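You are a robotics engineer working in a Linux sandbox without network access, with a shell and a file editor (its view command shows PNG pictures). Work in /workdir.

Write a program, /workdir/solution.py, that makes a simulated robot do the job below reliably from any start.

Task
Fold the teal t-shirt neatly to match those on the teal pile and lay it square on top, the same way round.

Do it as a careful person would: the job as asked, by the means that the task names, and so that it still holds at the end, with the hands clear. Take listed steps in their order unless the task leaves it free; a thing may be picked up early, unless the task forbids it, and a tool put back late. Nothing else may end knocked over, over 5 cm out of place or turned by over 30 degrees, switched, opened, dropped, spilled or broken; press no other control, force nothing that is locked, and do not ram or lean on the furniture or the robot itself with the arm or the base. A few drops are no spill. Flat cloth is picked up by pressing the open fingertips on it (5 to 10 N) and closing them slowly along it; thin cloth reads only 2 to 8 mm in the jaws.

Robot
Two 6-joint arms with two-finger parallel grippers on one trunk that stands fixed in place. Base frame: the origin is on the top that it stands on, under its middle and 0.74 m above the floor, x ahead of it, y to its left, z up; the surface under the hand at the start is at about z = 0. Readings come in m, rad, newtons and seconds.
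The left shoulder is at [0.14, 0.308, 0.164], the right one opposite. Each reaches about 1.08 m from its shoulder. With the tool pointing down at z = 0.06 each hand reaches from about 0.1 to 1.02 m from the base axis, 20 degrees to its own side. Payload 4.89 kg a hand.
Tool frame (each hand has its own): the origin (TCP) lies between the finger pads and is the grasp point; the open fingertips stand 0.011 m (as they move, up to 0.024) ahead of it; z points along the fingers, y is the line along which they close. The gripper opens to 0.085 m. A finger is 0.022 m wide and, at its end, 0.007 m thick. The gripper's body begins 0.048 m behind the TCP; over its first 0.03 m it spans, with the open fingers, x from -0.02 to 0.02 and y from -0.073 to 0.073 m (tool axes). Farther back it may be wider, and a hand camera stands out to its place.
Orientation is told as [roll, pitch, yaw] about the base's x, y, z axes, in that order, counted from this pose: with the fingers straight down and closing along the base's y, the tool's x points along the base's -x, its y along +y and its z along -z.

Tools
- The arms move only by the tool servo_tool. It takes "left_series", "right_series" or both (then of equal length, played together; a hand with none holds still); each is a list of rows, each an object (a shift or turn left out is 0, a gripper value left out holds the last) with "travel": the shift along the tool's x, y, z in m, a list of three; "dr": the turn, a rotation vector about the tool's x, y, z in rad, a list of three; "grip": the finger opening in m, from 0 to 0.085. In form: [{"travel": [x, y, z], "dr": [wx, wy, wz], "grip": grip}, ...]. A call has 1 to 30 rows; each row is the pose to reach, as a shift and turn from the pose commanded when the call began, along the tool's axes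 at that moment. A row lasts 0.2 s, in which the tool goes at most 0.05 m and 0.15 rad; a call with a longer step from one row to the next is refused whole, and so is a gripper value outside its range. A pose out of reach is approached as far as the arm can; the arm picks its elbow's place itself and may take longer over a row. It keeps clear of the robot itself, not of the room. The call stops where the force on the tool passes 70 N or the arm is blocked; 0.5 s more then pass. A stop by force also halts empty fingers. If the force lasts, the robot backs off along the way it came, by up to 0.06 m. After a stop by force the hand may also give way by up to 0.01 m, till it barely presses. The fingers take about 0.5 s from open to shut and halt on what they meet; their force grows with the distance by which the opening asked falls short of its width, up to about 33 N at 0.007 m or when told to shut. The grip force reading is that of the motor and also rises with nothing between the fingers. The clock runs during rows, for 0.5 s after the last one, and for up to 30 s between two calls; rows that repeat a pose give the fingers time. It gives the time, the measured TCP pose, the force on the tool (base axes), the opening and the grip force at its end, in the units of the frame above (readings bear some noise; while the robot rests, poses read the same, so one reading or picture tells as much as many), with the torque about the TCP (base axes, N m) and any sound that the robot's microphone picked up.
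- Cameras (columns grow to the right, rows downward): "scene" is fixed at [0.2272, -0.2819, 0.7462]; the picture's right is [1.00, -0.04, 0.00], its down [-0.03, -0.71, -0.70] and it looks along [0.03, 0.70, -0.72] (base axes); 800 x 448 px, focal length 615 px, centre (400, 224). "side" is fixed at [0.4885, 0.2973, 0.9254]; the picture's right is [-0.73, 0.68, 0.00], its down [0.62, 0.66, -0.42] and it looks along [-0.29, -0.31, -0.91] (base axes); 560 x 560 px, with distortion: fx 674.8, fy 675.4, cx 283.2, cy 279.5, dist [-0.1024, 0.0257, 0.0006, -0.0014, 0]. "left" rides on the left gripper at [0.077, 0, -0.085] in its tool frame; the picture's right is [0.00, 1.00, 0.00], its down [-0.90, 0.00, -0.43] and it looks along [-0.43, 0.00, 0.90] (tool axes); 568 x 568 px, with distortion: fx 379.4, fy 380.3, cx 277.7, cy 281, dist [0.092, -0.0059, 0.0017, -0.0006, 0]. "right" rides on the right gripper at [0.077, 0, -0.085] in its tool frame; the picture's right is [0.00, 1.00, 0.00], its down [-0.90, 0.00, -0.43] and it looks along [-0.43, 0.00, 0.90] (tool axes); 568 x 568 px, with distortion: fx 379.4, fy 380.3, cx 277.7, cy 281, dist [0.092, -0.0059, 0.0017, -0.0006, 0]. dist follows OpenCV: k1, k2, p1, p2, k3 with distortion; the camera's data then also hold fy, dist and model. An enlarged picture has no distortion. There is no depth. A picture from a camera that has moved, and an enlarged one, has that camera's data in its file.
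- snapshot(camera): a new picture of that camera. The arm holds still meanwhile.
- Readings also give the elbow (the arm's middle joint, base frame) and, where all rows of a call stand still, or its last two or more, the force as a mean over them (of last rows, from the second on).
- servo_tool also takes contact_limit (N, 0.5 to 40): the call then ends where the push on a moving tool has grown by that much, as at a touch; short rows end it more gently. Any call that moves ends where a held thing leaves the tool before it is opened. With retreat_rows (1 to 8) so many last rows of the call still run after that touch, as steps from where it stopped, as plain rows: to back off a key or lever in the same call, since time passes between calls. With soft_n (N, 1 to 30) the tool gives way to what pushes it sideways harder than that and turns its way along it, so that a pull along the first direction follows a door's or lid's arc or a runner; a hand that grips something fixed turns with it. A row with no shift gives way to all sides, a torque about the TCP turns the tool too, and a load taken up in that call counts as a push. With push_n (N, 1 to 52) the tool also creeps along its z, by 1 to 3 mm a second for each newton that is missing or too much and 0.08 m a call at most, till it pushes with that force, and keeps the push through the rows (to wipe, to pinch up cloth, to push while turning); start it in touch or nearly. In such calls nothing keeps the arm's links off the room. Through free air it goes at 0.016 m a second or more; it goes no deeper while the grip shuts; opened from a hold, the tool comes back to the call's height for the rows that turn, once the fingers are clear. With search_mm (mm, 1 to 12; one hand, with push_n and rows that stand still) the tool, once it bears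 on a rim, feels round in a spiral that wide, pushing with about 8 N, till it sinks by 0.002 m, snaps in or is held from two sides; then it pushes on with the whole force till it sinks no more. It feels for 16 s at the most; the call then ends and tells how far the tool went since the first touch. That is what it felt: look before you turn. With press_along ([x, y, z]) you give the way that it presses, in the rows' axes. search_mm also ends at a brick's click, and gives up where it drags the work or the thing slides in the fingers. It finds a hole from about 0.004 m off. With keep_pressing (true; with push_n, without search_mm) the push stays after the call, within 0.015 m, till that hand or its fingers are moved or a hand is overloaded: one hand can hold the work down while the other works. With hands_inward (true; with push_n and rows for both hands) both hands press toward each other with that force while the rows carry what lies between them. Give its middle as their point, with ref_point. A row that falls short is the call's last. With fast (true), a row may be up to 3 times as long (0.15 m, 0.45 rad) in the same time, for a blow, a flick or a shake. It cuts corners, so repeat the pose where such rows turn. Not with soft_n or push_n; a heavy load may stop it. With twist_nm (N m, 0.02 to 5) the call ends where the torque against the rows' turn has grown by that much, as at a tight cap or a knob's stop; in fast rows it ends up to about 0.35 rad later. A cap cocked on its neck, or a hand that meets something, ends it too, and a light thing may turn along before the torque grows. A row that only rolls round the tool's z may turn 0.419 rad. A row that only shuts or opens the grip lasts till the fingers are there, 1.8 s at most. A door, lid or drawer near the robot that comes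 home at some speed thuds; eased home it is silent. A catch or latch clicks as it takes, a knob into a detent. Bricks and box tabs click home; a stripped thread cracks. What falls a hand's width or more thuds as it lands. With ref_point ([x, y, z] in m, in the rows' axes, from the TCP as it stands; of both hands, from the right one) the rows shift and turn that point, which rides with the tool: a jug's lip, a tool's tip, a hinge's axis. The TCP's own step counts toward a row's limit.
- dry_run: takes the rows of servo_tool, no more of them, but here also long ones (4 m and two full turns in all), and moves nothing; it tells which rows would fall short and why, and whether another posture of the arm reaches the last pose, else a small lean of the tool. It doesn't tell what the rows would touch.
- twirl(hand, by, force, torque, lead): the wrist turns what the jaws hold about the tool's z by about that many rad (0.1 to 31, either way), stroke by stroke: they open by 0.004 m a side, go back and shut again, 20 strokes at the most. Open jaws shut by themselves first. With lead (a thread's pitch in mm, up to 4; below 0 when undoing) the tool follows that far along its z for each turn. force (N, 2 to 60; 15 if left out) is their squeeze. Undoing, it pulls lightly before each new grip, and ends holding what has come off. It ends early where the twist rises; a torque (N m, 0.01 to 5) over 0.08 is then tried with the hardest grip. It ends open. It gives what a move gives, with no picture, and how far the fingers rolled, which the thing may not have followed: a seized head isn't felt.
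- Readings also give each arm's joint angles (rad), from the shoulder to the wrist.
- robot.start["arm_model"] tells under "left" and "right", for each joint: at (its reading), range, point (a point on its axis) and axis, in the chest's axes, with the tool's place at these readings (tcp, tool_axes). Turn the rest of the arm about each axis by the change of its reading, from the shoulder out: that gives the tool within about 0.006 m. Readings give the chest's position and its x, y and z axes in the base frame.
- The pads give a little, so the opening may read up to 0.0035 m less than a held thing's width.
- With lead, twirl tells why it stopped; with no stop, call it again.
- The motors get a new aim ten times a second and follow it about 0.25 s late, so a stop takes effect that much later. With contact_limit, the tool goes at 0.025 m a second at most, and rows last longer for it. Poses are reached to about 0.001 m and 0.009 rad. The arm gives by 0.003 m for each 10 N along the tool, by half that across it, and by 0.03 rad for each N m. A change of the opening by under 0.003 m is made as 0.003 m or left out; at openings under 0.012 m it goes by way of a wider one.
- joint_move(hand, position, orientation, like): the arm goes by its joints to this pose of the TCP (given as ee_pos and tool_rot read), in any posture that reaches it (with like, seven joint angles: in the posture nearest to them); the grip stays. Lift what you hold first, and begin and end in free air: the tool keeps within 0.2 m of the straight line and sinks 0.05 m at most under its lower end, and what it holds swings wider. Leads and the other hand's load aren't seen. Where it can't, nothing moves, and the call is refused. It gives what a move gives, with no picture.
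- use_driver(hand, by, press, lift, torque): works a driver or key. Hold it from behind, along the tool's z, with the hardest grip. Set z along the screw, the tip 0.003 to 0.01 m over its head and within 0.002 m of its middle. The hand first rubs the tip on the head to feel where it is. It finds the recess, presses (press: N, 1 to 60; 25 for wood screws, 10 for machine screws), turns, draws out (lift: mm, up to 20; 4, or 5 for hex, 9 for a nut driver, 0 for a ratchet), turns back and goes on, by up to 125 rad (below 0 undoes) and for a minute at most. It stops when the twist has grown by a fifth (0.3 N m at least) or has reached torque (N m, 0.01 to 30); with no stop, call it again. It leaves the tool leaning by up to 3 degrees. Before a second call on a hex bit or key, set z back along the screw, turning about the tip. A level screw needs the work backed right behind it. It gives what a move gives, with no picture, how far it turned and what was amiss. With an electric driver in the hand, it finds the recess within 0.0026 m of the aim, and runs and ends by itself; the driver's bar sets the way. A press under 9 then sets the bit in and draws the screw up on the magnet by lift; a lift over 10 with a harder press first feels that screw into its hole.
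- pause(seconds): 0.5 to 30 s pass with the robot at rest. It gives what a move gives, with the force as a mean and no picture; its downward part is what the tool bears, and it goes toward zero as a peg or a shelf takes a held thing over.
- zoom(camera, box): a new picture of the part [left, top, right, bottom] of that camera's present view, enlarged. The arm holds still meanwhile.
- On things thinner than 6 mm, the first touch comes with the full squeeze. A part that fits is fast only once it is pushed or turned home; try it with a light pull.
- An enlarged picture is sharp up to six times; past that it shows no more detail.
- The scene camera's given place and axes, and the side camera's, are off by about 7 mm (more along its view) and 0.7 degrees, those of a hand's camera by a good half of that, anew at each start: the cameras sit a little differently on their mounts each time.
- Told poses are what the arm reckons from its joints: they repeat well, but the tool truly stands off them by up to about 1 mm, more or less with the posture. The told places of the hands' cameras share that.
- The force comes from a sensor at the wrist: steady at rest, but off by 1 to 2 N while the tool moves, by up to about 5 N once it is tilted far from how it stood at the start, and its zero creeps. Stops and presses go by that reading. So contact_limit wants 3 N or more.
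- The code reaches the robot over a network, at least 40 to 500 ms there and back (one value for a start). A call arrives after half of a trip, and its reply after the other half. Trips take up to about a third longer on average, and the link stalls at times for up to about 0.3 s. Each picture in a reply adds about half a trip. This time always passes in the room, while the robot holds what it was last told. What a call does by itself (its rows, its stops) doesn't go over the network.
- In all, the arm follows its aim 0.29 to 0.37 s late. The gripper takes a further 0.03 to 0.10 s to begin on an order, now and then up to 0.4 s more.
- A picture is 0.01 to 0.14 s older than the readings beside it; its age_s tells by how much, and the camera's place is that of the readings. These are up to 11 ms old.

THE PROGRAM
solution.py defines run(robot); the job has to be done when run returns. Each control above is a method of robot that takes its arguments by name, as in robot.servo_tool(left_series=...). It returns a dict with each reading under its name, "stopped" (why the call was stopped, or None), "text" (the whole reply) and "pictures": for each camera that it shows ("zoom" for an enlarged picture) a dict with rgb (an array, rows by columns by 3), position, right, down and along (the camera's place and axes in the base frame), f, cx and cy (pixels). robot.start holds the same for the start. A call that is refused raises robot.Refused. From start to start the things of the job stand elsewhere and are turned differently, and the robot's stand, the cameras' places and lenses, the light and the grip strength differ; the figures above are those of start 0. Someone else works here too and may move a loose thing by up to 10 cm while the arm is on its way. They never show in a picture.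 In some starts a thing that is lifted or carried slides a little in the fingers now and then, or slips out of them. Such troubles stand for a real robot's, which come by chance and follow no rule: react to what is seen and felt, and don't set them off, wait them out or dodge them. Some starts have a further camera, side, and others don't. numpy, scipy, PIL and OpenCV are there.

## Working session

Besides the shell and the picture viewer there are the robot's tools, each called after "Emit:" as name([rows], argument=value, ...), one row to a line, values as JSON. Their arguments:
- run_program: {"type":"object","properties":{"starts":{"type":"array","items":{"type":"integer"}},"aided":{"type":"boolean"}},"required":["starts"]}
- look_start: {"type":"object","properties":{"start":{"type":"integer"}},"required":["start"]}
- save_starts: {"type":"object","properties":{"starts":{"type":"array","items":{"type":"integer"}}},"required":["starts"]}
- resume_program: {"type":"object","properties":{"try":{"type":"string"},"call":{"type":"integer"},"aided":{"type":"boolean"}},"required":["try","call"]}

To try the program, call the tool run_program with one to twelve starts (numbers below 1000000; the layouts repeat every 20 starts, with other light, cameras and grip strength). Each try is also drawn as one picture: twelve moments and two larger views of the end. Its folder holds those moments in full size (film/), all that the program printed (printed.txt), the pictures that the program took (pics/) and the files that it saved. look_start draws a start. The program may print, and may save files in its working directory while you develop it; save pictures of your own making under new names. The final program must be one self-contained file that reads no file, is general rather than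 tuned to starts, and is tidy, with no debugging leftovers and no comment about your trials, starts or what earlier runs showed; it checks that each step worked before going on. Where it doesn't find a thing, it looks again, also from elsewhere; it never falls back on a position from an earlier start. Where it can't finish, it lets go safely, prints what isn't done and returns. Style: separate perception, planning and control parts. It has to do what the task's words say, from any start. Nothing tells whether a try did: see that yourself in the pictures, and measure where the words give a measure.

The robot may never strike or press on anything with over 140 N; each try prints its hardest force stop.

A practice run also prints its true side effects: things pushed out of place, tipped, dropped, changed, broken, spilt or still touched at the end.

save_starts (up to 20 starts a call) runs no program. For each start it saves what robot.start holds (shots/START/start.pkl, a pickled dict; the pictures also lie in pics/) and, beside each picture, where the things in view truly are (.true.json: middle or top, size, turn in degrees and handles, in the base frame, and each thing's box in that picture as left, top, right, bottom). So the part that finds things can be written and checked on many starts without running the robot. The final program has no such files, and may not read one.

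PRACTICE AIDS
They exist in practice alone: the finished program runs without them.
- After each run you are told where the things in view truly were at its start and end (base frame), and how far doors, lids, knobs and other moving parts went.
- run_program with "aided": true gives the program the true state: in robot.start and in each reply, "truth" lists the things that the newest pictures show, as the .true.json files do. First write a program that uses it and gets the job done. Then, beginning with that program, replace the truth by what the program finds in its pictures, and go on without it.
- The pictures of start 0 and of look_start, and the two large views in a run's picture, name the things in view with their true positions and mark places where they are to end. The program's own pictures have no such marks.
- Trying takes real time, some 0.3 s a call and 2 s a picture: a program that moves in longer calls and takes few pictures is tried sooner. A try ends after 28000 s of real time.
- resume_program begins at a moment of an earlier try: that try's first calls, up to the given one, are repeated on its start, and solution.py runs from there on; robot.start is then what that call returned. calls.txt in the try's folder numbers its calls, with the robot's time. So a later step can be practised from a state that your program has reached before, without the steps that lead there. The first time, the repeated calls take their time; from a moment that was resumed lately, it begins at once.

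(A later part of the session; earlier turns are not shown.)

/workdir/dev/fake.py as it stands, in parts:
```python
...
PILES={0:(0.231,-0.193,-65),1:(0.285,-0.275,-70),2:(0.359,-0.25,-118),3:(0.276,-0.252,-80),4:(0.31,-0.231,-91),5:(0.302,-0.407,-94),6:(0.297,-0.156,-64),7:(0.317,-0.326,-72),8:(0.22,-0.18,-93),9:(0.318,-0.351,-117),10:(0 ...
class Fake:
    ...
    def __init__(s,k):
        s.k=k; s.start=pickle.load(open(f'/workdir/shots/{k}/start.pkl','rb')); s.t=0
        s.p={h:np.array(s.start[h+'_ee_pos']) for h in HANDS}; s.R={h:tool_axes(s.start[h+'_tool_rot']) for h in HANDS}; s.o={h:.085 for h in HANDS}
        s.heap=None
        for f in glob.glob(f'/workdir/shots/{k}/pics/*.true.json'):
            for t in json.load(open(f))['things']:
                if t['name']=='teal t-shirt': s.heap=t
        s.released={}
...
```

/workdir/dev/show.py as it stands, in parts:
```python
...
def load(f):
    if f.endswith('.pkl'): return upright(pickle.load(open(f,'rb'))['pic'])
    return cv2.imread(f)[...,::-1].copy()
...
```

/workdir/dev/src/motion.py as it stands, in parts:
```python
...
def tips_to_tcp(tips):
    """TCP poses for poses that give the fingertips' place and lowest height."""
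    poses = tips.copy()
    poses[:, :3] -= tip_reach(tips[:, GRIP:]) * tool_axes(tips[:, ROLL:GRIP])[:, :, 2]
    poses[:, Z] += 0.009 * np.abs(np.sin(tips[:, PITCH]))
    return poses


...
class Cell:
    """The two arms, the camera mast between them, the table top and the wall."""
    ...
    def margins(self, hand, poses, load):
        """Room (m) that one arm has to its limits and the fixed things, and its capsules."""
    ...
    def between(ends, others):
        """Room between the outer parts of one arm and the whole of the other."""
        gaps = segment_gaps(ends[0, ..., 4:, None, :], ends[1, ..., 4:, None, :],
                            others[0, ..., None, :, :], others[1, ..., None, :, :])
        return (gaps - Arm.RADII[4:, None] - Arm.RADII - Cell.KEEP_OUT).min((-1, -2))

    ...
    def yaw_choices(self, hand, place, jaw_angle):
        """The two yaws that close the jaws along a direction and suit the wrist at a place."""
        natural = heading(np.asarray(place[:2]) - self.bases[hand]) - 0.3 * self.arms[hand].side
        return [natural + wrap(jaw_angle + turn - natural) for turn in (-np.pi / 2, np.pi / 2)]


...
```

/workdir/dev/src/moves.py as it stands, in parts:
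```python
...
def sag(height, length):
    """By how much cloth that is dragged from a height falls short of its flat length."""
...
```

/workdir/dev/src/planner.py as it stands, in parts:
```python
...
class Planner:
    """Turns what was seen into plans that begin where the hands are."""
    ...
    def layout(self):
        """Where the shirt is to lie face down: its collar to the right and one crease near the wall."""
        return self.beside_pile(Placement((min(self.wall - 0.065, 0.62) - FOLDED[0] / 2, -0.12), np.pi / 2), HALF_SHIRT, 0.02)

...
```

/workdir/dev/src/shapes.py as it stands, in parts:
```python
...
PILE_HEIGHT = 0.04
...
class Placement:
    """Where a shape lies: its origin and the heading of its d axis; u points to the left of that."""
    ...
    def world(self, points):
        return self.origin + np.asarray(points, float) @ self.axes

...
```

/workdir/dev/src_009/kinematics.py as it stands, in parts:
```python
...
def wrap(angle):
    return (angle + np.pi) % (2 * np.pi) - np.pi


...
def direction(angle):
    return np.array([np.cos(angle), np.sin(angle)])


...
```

```bash
cd /workdir; python dev/piled.py 5 runs/011_*/*_piled.pkl; cat dev/tops.py dev/tops2.py dev/tops4.py dev/show.py; cat shots/0/pics/000_scene.true.json | head -80
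```

```text
"""top-down montage: tops.py N scale files...  (x up, y left)"""
import sys,pickle,cv2,numpy as np
sys.path.insert(0,'/workdir/dev/src')
from vision import *
def topimg(f,cell=0.0015,low=(0.08,-0.3),high=(0.76,0.65),z=0.006):
    d=pickle.load(open(f,'rb')); t=TopMap(View(d['pic']),z,low,high,cell); im=t.rgb.copy()
    for x in np.arange(-0.1,0.9,0.1):
        for y in np.arange(-0.8,0.9,0.1):
            i=t.index((x,y)); cv2.drawMarker(im,(int(i[1]),int(i[0])),(255,255,0) if abs(y)>0.01 else (255,0,255),cv2.MARKER_CROSS,5)
    for s in d['truth'] or []:
        if s['name']=='teal t-shirt':
            for c in s['own_corners']+[s['neck']]:
                i=t.index(c[:2]); cv2.circle(im,(int(i[1]),int(i[0])),3,(255,0,0),1)
    im=np.ascontiguousarray(im[::-1,::-1]); cv2.putText(im,f.replace('runs/','').replace('start','s').replace('.pkl',''),(3,14),0,0.45,(255,0,0),1)
    return im
def montage(ims,n):
    H=max(i.shape[0] for i in ims); ims=[np.pad(i,((0,H-i.shape[0]),(0,2),(0,0))) for i in ims]
    rows=[np.hstack(ims[i:i+n]) for i in range(0,len(ims),n)]; W=max(r.shape[1] for r in rows)
    cv2.imwrite('/workdir/dev/v.png',np.vstack([np.pad(r,((0,2),(0,W-r.shape[1]),(0,0))) for r in rows])[...,::-1])
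if __name__=='__main__':
    montage([topimg(f,float(sys.argv[2])/1000) for f in sys.argv[3:]],int(sys.argv[1]))
import sys; sys.path[:0]=['/workdir/dev']
from tops import *
montage([topimg(f,0.0016,(0.1,-0.2),(0.7,0.5)) for f in sys.argv[2:]],int(sys.argv[1]))
import sys; sys.path[:0]=['/workdir/dev']
from tops import *
def crop(f):
    d=pickle.load(open(f,'rb')); c=[s for s in d['truth'] if s['name']=='teal t-shirt'][0]['centre']
    return topimg(f,0.001,(c[0]-0.15,c[1]-0.17),(c[0]+0.15,c[1]+0.17),0.012)
montage([crop(f) for f in sys.argv[2:]],int(sys.argv[1]))
import sys,pickle,cv2,numpy as np,glob,os
def upright(p):
    im=p['rgb']; r,d=p['right'],p['down']
    if abs(p['along'][2])<0.8 and d[2]>0.3: im=im[::-1,::-1]
    return np.ascontiguousarray(im)
def load(f):
    if f.endswith('.pkl'): return upright(pickle.load(open(f,'rb'))['pic'])
    return cv2.imread(f)[...,::-1].copy()
if __name__=='__main__':
    h=int(sys.argv[1]); n=int(sys.argv[2]); ims=[]
    for f in sys.argv[3:]:
        im=load(f); im=cv2.resize(im,(int(im.shape[1]*h/im.shape[0]),h),interpolation=cv2.INTER_AREA)
        cv2.putText(im,f.replace('runs/','').replace('start','s').replace('.pkl','').replace('.png',''),(3,14),0,0.45,(255,0,0),1); ims.append(im)
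    rows=[np.hstack(ims[i:i+n]) for i in range(0,len(ims),n)]; W=max(r.shape[1] for r in rows)
    cv2.imwrite('/workdir/dev/v.png',np.vstack([np.pad(r,((0,0),(0,W-r.shape[1]),(0,0))) for r in rows])[...,::-1])
{"time_s": 0.0, "things": [{"name": "teal t-shirt", "centre": [0.268, 0.213, 0.026], "corners": [[0.208, 0.35, 0.008], [0.161, 0.142, 0.005], [0.317, 0.089, 0.03], [0.366, 0.283, 0.003]], "top_z": 0.08, "own_corners": [[0.223, 0.173, 0.006], [0.233, 0.226, 0.002], [0.288, 0.184, 0.001], [0.22, 0.351, 0.007]], "lies_open": 0.2, "neck": [0.294, 0.262, 0.002], "box": [329, 257, 475, 400]}, {"name": "folded teal t-shirt", "centre": [0.231, -0.193, 0.031], "size": [0.215, 0.244, 0.021], "yaw": -65.0, "tilt": 0, "foot_top_z": [0.021, 0.041]}, {"name": "folded teal t-shirt", "centre": [0.244, -0.195, 0.01], "size": [0.215, 0.244, 0.021], "yaw": -68.0, "tilt": 0, "foot_top_z": [-0.002, 0.022]}]}
```

View /workdir/dev/v.png

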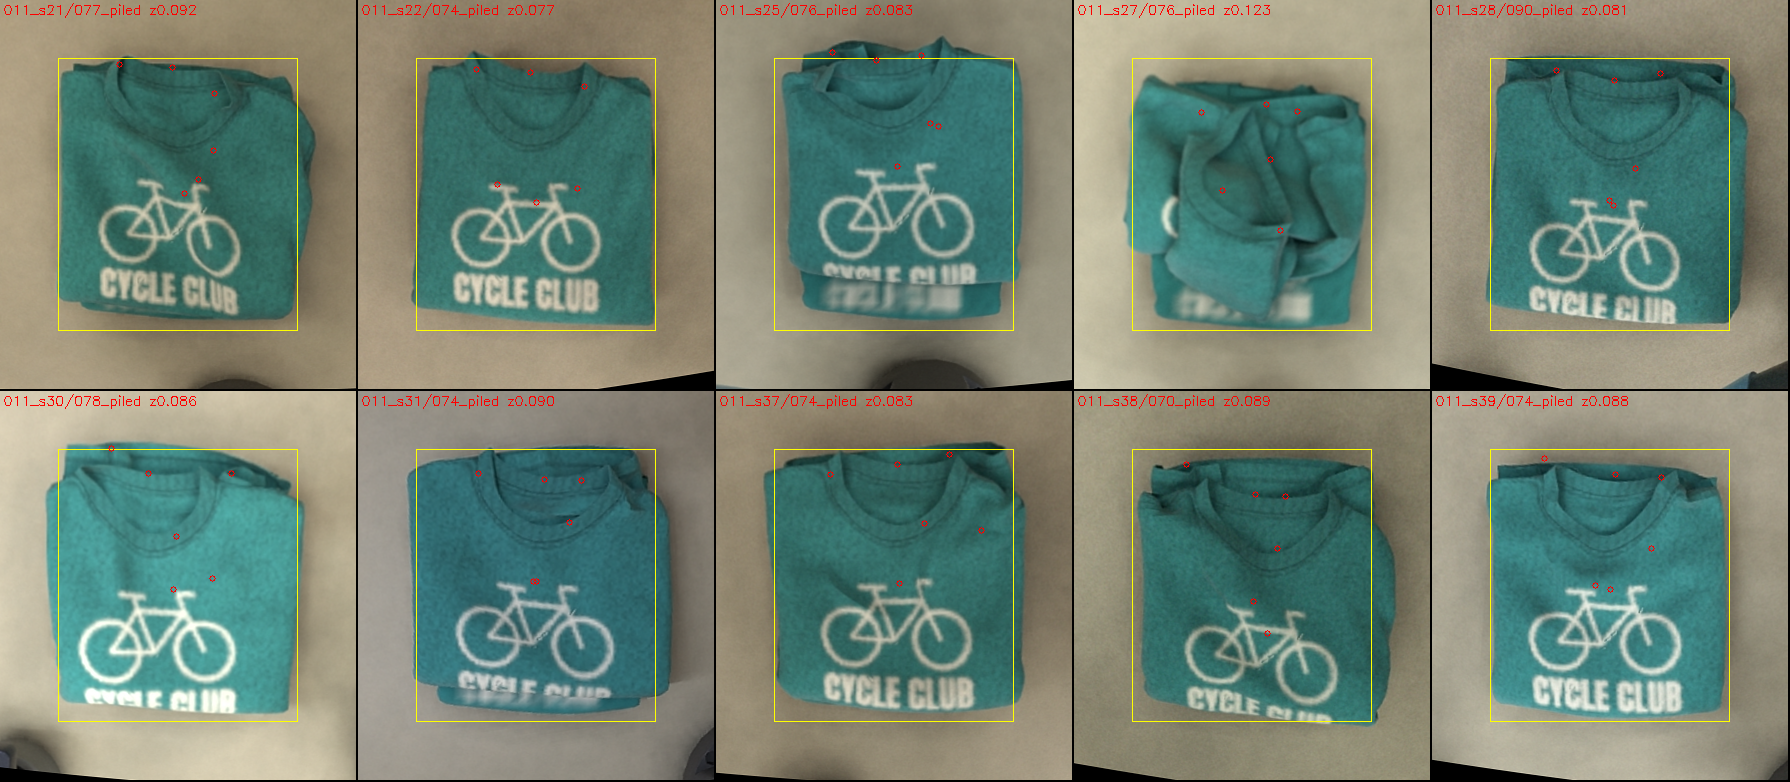

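```bash
cd /workdir; cat > dev/studyf.py <<'EOF'
"""constant-pitch search for the lay on the pile"""
import sys,pickle,itertools,numpy as np
sys.path[:0]=['/workdir/dev','/workdir/dev/src']
from planner import *
from fake import PILES
WALL={**{k:.735 for k in range(20)},**{k:.63 for k in(3,5,10,12,16)},**{k:.685 for k in(0,1,8,11,13)}}
P=np.arange(-10,11)*0.1
def study(k,late,lean,u=0.078,flips=((0,0),(0,1),(1,0),(1,1)),verbose=False):
    st=pickle.load(open(f'/workdir/shots/{k}/start.pkl','rb')); cell=Cell(st,WALL[k]); x,y,a=PILES[k]; pile=Placement((x,y),np.radians(a-90))
    pl=Planner(cell,None,None); pl.pile=pile; g=pl.layout(); box=Placement(g.world((0,0.12)),np.pi/2-0.08)
    outward=box.angle+np.pi; forward=wrap(pile.angle+np.pi); turn=wrap(pile.angle-outward); length=0.24-0.055; top=length+0.015
    res=[]
    T={}
    for h,side in zip(HANDS,(-1,1)):
        anc=np.array([-side*u,0.055-0.12]); end=pile.world(anc*(-1,1)-(0,0.012))
        for f in (0,1):
            yaw=cell.yaw_choices(h,box.world(anc),outward)[f]
            rows=[[*(box.world(anc)+0.036*direction(outward)),0.003,0,0,yaw,0.073],[*box.world(anc),0.003,0.28*-np.sin(outward-yaw),0,yaw,0]]; load=[0,0]
            for share in np.linspace(0,1,7):
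                z=0.018+(top-0.018)*(1-share)**1.3; short=sag(z,length)-late*(1-share)
                rows.append([*(end-short*direction(forward)),PILE_HEIGHT+z,-np.interp(share,(0,1),(lean,0.45))*np.sin(forward-yaw-turn),0,yaw+turn,0]); load.append(z*(share<0.5))
            rows=np.array(rows); grid=np.repeat(rows[:,None],len(P),1); grid[...,PITCH]=P
            room,ends=cell.margins(h,tips_to_tcp(grid.reshape(-1,7)),np.repeat(load,len(P)))
            T[h,f]=room.reshape(-1,len(P)),ends.reshape(2,len(rows),len(P),-1,3)
    for fl,fr in flips:
        (rl,el),(rr,er)=T['left',fl],T['right',fr]
        b=np.minimum(cell.between(el[:,:,:,None],er[:,:,None]),cell.between(er[:,:,None],el[:,:,:,None])).min(0)
        m=np.minimum(np.minimum(rl.min(0)[:,None],rr.min(0)[None]),b+0.005)
        i,j=np.unravel_index((np.minimum(m,0.03)-0.004*(P[:,None]**2+P[None]**2)).argmax(),m.shape)
        res.append((round(m[i,j],3),fl,fr,round(P[i],1),round(P[j],1),'l%.3f r%.3f b%.3f'%(rl.min(0)[i],rr.min(0)[j],b[i,j])))
    return max(res)
if __name__=='__main__':
    for k in map(int,sys.argv[1:]):
        for late in (0,0.02):
            print(k,'late',late,*[f'| {lean}: '+' '.join(map(str,study(k,late,lean))) for lean in (0.4,0.7,1.0)])
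EOF
python dev/studyf.py 15 5 8 1 7 12 0 10 17 3
```

```text
15 late 0 | 0.4: 0.027 1 1 -0.6 -0.2 l0.029 r0.027 b0.022 | 0.7: 0.027 1 1 -0.6 -0.2 l0.029 r0.028 b0.022 | 1.0: 0.026 1 0 -0.6 0.2 l0.029 r0.026 b0.022
15 late 0.02 | 0.4: 0.033 1 1 -0.5 -0.1 l0.041 r0.033 b0.028 | 0.7: 0.032 1 0 -0.4 0.0 l0.052 r0.032 b0.032 | 1.0: 0.033 1 0 -0.5 0.0 l0.034 r0.033 b0.029
5 late 0 | 0.4: 0.007 1 1 -0.6 -0.3 l0.029 r0.047 b0.002 | 0.7: 0.016 1 1 -0.7 -0.3 l0.017 r0.056 b0.011 | 1.0: 0.017 1 1 -0.7 -0.3 l0.017 r0.058 b0.014
5 late 0.02 | 0.4: 0.017 1 1 -0.7 -0.3 l0.017 r0.062 b0.015 | 0.7: 0.027 1 1 -0.6 -0.2 l0.029 r0.054 b0.022 | 1.0: 0.022 1 1 -0.6 0.0 l0.022 r0.024 b0.019
8 late 0 | 0.4: 0.032 1 1 -0.5 -0.1 l0.041 r0.032 b0.028 | 0.7: 0.028 1 1 -0.6 -0.2 l0.029 r0.028 b0.023 | 1.0: 0.016 1 1 -0.7 -0.3 l0.017 r0.016 b0.012
8 late 0.02 | 0.4: 0.033 1 1 -0.5 -0.1 l0.041 r0.039 b0.028 | 0.7: 0.029 1 1 -0.6 -0.1 l0.029 r0.029 b0.031 | 1.0: 0.022 1 1 -0.6 -0.2 l0.029 r0.022 b0.018
1 late 0 | 0.4: 0.026 1 1 -0.6 -0.2 l0.029 r0.054 b0.021 | 0.7: 0.029 1 1 -0.6 -0.1 l0.029 r0.039 b0.025 | 1.0: 0.024 1 1 -0.6 0.0 l0.029 r0.024 b0.020
1 late 0.02 | 0.4: 0.033 1 1 -0.5 -0.1 l0.041 r0.039 b0.028 | 0.7: 0.029 1 1 -0.6 -0.1 l0.029 r0.039 b0.031 | 1.0: 0.024 1 1 -0.6 0.0 l0.029 r0.024 b0.020
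7 late 0 | 0.4: 0.021 1 1 -0.6 -0.2 l0.029 r0.063 b0.016 | 0.7: 0.03 1 0 -0.5 0.1 l0.041 r0.041 b0.025 | 1.0: 0.031 1 0 -0.4 -0.1 l0.040 r0.033 b0.026
7 late 0.02 | 0.4: 0.033 1 1 -0.5 -0.1 l0.041 r0.063 b0.028 | 0.7: 0.033 1 0 -0.3 -0.1 l0.062 r0.033 b0.030 | 1.0: 0.031 1 0 -0.4 -0.1 l0.041 r0.033 b0.026
12 late 0 | 0.4: -0.014 1 1 -0.2 0.0 l-0.014 r0.024 b-0.005 | 0.7: -0.016 1 1 -0.2 0.0 l-0.016 r0.024 b-0.009 | 1.0: -0.035 1 1 -0.4 0.0 l-0.035 r0.024 b0.002
12 late 0.02 | 0.4: -0.014 1 1 -0.2 0.0 l-0.014 r0.024 b-0.005 | 0.7: -0.02 1 1 -0.3 0.0 l-0.020 r0.024 b0.002 | 1.0: -0.042 1 1 -0.5 0.0 l-0.042 r0.024 b0.011
0 late 0 | 0.4: 0.033 1 1 -0.5 -0.1 l0.041 r0.039 b0.028 | 0.7: 0.029 1 1 -0.6 -0.1 l0.029 r0.039 b0.031 | 1.0: 0.024 1 1 -0.6 0.0 l0.029 r0.024 b0.020
0 late 0.02 | 0.4: 0.033 1 1 -0.5 -0.1 l0.041 r0.039 b0.028 | 0.7: 0.029 1 1 -0.6 -0.1 l0.029 r0.039 b0.031 | 1.0: 0.024 1 1 -0.6 0.0 l0.029 r0.024 b0.020
10 late 0 | 0.4: 0.033 1 1 -0.5 -0.1 l0.041 r0.039 b0.028 | 0.7: 0.029 1 1 -0.6 -0.1 l0.029 r0.039 b0.031 | 1.0: 0.024 1 1 -0.6 0.0 l0.029 r0.024 b0.020
10 late 0.02 | 0.4: 0.033 1 1 -0.5 -0.1 l0.041 r0.039 b0.028 | 0.7: 0.029 1 1 -0.6 -0.1 l0.029 r0.039 b0.031 | 1.0: 0.024 1 1 -0.6 0.0 l0.029 r0.024 b0.020
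17 late 0 | 0.4: 0.033 1 0 -0.3 -0.1 l0.062 r0.033 b0.038 | 0.7: 0.037 1 0 -0.4 0.0 l0.052 r0.038 b0.032 | 1.0: 0.031 1 0 -0.5 0.0 l0.041 r0.031 b0.029
17 late 0.02 | 0.4: 0.033 1 0 -0.3 -0.1 l0.062 r0.033 b0.038 | 0.7: 0.033 1 0 -0.3 -0.1 l0.062 r0.033 b0.030 | 1.0: 0.031 1 0 -0.4 -0.1 l0.052 r0.032 b0.026
3 late 0 | 0.4: 0.033 1 1 -0.5 -0.1 l0.041 r0.039 b0.028 | 0.7: 0.029 1 1 -0.6 -0.1 l0.029 r0.039 b0.031 | 1.0: 0.024 1 1 -0.6 0.0 l0.029 r0.024 b0.020
3 late 0.02 | 0.4: 0.033 1 1 -0.5 -0.1 l0.041 r0.039 b0.028 | 0.7: 0.029 1 1 -0.6 -0.1 l0.029 r0.039 b0.031 | 1.0: 0.024 1 1 -0.6 0.0 l0.029 r0.024 b0.020
```

```bash
cd /workdir; python dev/tops2.py 4 $(for d in runs/011_*; do ls $d/*_shirt1.pkl 2>/dev/null | head -1; done); grep -H crease runs/011_*/log.txt | cut -c1-90; sed -n 1,200p dev/cloth/layc.py; wc -l dev/cloth/*.py
```

```text
runs/011_start21/log.txt:crease [ 0.007  0.01   0.004 -0.043  0.054]
runs/011_start22/log.txt:crease [ 0.012  0.011 -0.014 -0.013  0.016]
runs/011_start25/log.txt:crease [ 0.007 -0.    -0.018 -0.027  0.026]
runs/011_start27/log.txt:crease [ 0.02  -0.019  0.018 -0.089  0.066]
runs/011_start28/log.txt:crease [ 0.009 -0.002  0.007 -0.032  0.039]
runs/011_start30/log.txt:crease [ 0.005  0.023 -0.    -0.036  0.039]
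runs/011_start31/log.txt:crease [ 0.011 -0.002  0.009 -0.055  0.055]
runs/011_start35/log.txt:crease [ 0.006  0.009  0.004 -0.04   0.044]
runs/011_start37/log.txt:crease [ 0.009 -0.007  0.011 -0.041  0.045]
runs/011_start38/log.txt:crease [ 0.008 -0.005  0.    -0.054  0.05 ]
runs/011_start39/log.txt:crease [ 0.008 -0.001 -0.005 -0.036  0.039]
from sim import *
import time
D=dict(sleeve=(0.24,0.118),hem=(0.152,0.449),spread=0.,lead=0.,tilt=0.,lag=0.055,mu=0.6,top=0.03,drift=0.,bottom=0.12,side=1,shift=0.0,spread0=None,rows=11,back=0.,seed=0,slant=0.,outer=None)
def lay(c,variants,fold=True):
    """x = u, y = d in the flat shirt"""
    X,pins,paths=[],[],[]
    for v in variants:
        p={**D,**v}; ids=[c.nearest(p['hem']),c.nearest(p['sleeve'])]; A=c.P[ids].copy(); out=c.nearest(p['outer'] or p['sleeve']); pins.append(ids+[out])
        L=A[:,0]+(0.177,0.273)+(0,p['lead']); top=A[1,0]+0.273+p['top']; rise=A[1,0]-A[0,0]
        H=np.array([[top-rise+p['tilt'],p['bottom']],[top+p['lead'],p['bottom']+rise+p['lead']]]); ends=A+[[0,p['spread']],[p['lead'],0]]
        s0=p['spread'] if p['spread0'] is None else p['spread0']
        def at(share):
            z=H[:,1]+(H[:,0]-H[:,1])*(1-share)**1.3; x=ends[:,0]-[sag(a,b,p['mu']) for a,b in zip(z,L)]-p['lag']*(1-share)
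            x[0]-=p['back']*(1-share)
            return np.c_[x,ends[:,1]-p['drift']*max(1-share/0.4,0)+np.array([(s0-p['spread'])*(1-share),0])+p['slant']*(share-1),z]
        st=at(0); st[:,0]=ends[:,0]-L-p['lag']-(p['back'],0)
        x=np.c_[np.full(len(c.P),st[1,0]),c.P[:,1]-A[1,1]+st[1,1],c.P[:,0]-A[1,0]+st[1,2]]
        rng=np.random.default_rng(p['seed']); x[:,0]+=p['side']*3*np.maximum(0.13-c.P[:,1],0)**2*(c.P[:,0]<0.2)+0.004*np.sin(c.P@rng.normal(size=2)*15+rng.uniform(0,6))
        x[:,0]-=2*np.maximum(c.P[:,0]-A[1,0],0)**2
        R=list(np.linspace(x[ids],st,4))+[st]*6+[at(s) for s in np.linspace(0,1,14)[1:]]
        crease=0.104+p['shift']; fl=ends[:,0]-0.104-0.008
        if fold:
            for share,arch in ((0.5,0.9),(0.85,0.55),(1,0)): R+=list(np.linspace(R[-1],np.c_[crease-share*fl,ends[:,1],0.008+arch*fl],4)[1:])
        R+=[R[-1]]*2; R=np.array(R); R=np.concatenate([R,R[:,1:]-(0.004*(out!=ids[1]),0,0)],1); R[:3,2]=np.linspace(x[out],R[3,2],4)[:3]; X.append(x); paths.append(R)
    x=np.stack(X,-1).astype(np.float32); v=np.zeros_like(x); pins=np.array(pins).T; paths=np.stack(paths,-1)
    c.run(x,v,pins,paths[:10]); hung=x.copy(); c.run(x,v,pins,paths[9:])
    return hung,x
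def score(c,x):
    core=np.abs(c.P[:,0])<0.09; e,t,o=c.misfit(x,core); e2=c.misfit(x,c.P[:,0]<0.09)[0]
    return np.sqrt((e**2).mean())*1000,np.sqrt((e2**2).mean())*1000,np.degrees(t),o[0]*1000
def show(c,V,n=6,hang=True):
    t=time.time(); hung,x=lay(c,V); ims=[]
    for i,v in enumerate(V):
        l=str(v).replace("'",'').replace(' ','')[1:-1]; l='\n'.join(l[j:j+44] for j in range(0,len(l),44))+'\ncore %.1f all %.1f turn %.0f x %.0f'%score(c,x[...,i])
        ims.append(c.draw(x[...,i],l))
    if hang: ims+=[c.draw(hung[...,i],view='front') for i in range(len(V))]
    print(time.time()-t); return ims
if __name__=='__main__':
    ims=[]
    V=[dict(sleeve=(0.225,0.11),spread=-0.015,lead=0.02,side=s) for s in(1,-1)]+[dict(tilt=0.05,spread=0.01,top=0.06,shift=0.015,side=s) for s in(1,-1)]+[dict(mu=0.35,lag=0.04,side=s) for s in(1,-1)]
    for b in(0.018,0.028):
        c=Cloth(bend=b); print(len(c.P),c.dt); ims+=show(c,V)
    sheet(ims,6)
  43 dev/cloth/layc.py
  71 dev/cloth/sim.py
   6 dev/cloth/t1.py
   7 dev/cloth/t2.py
 127 total
```

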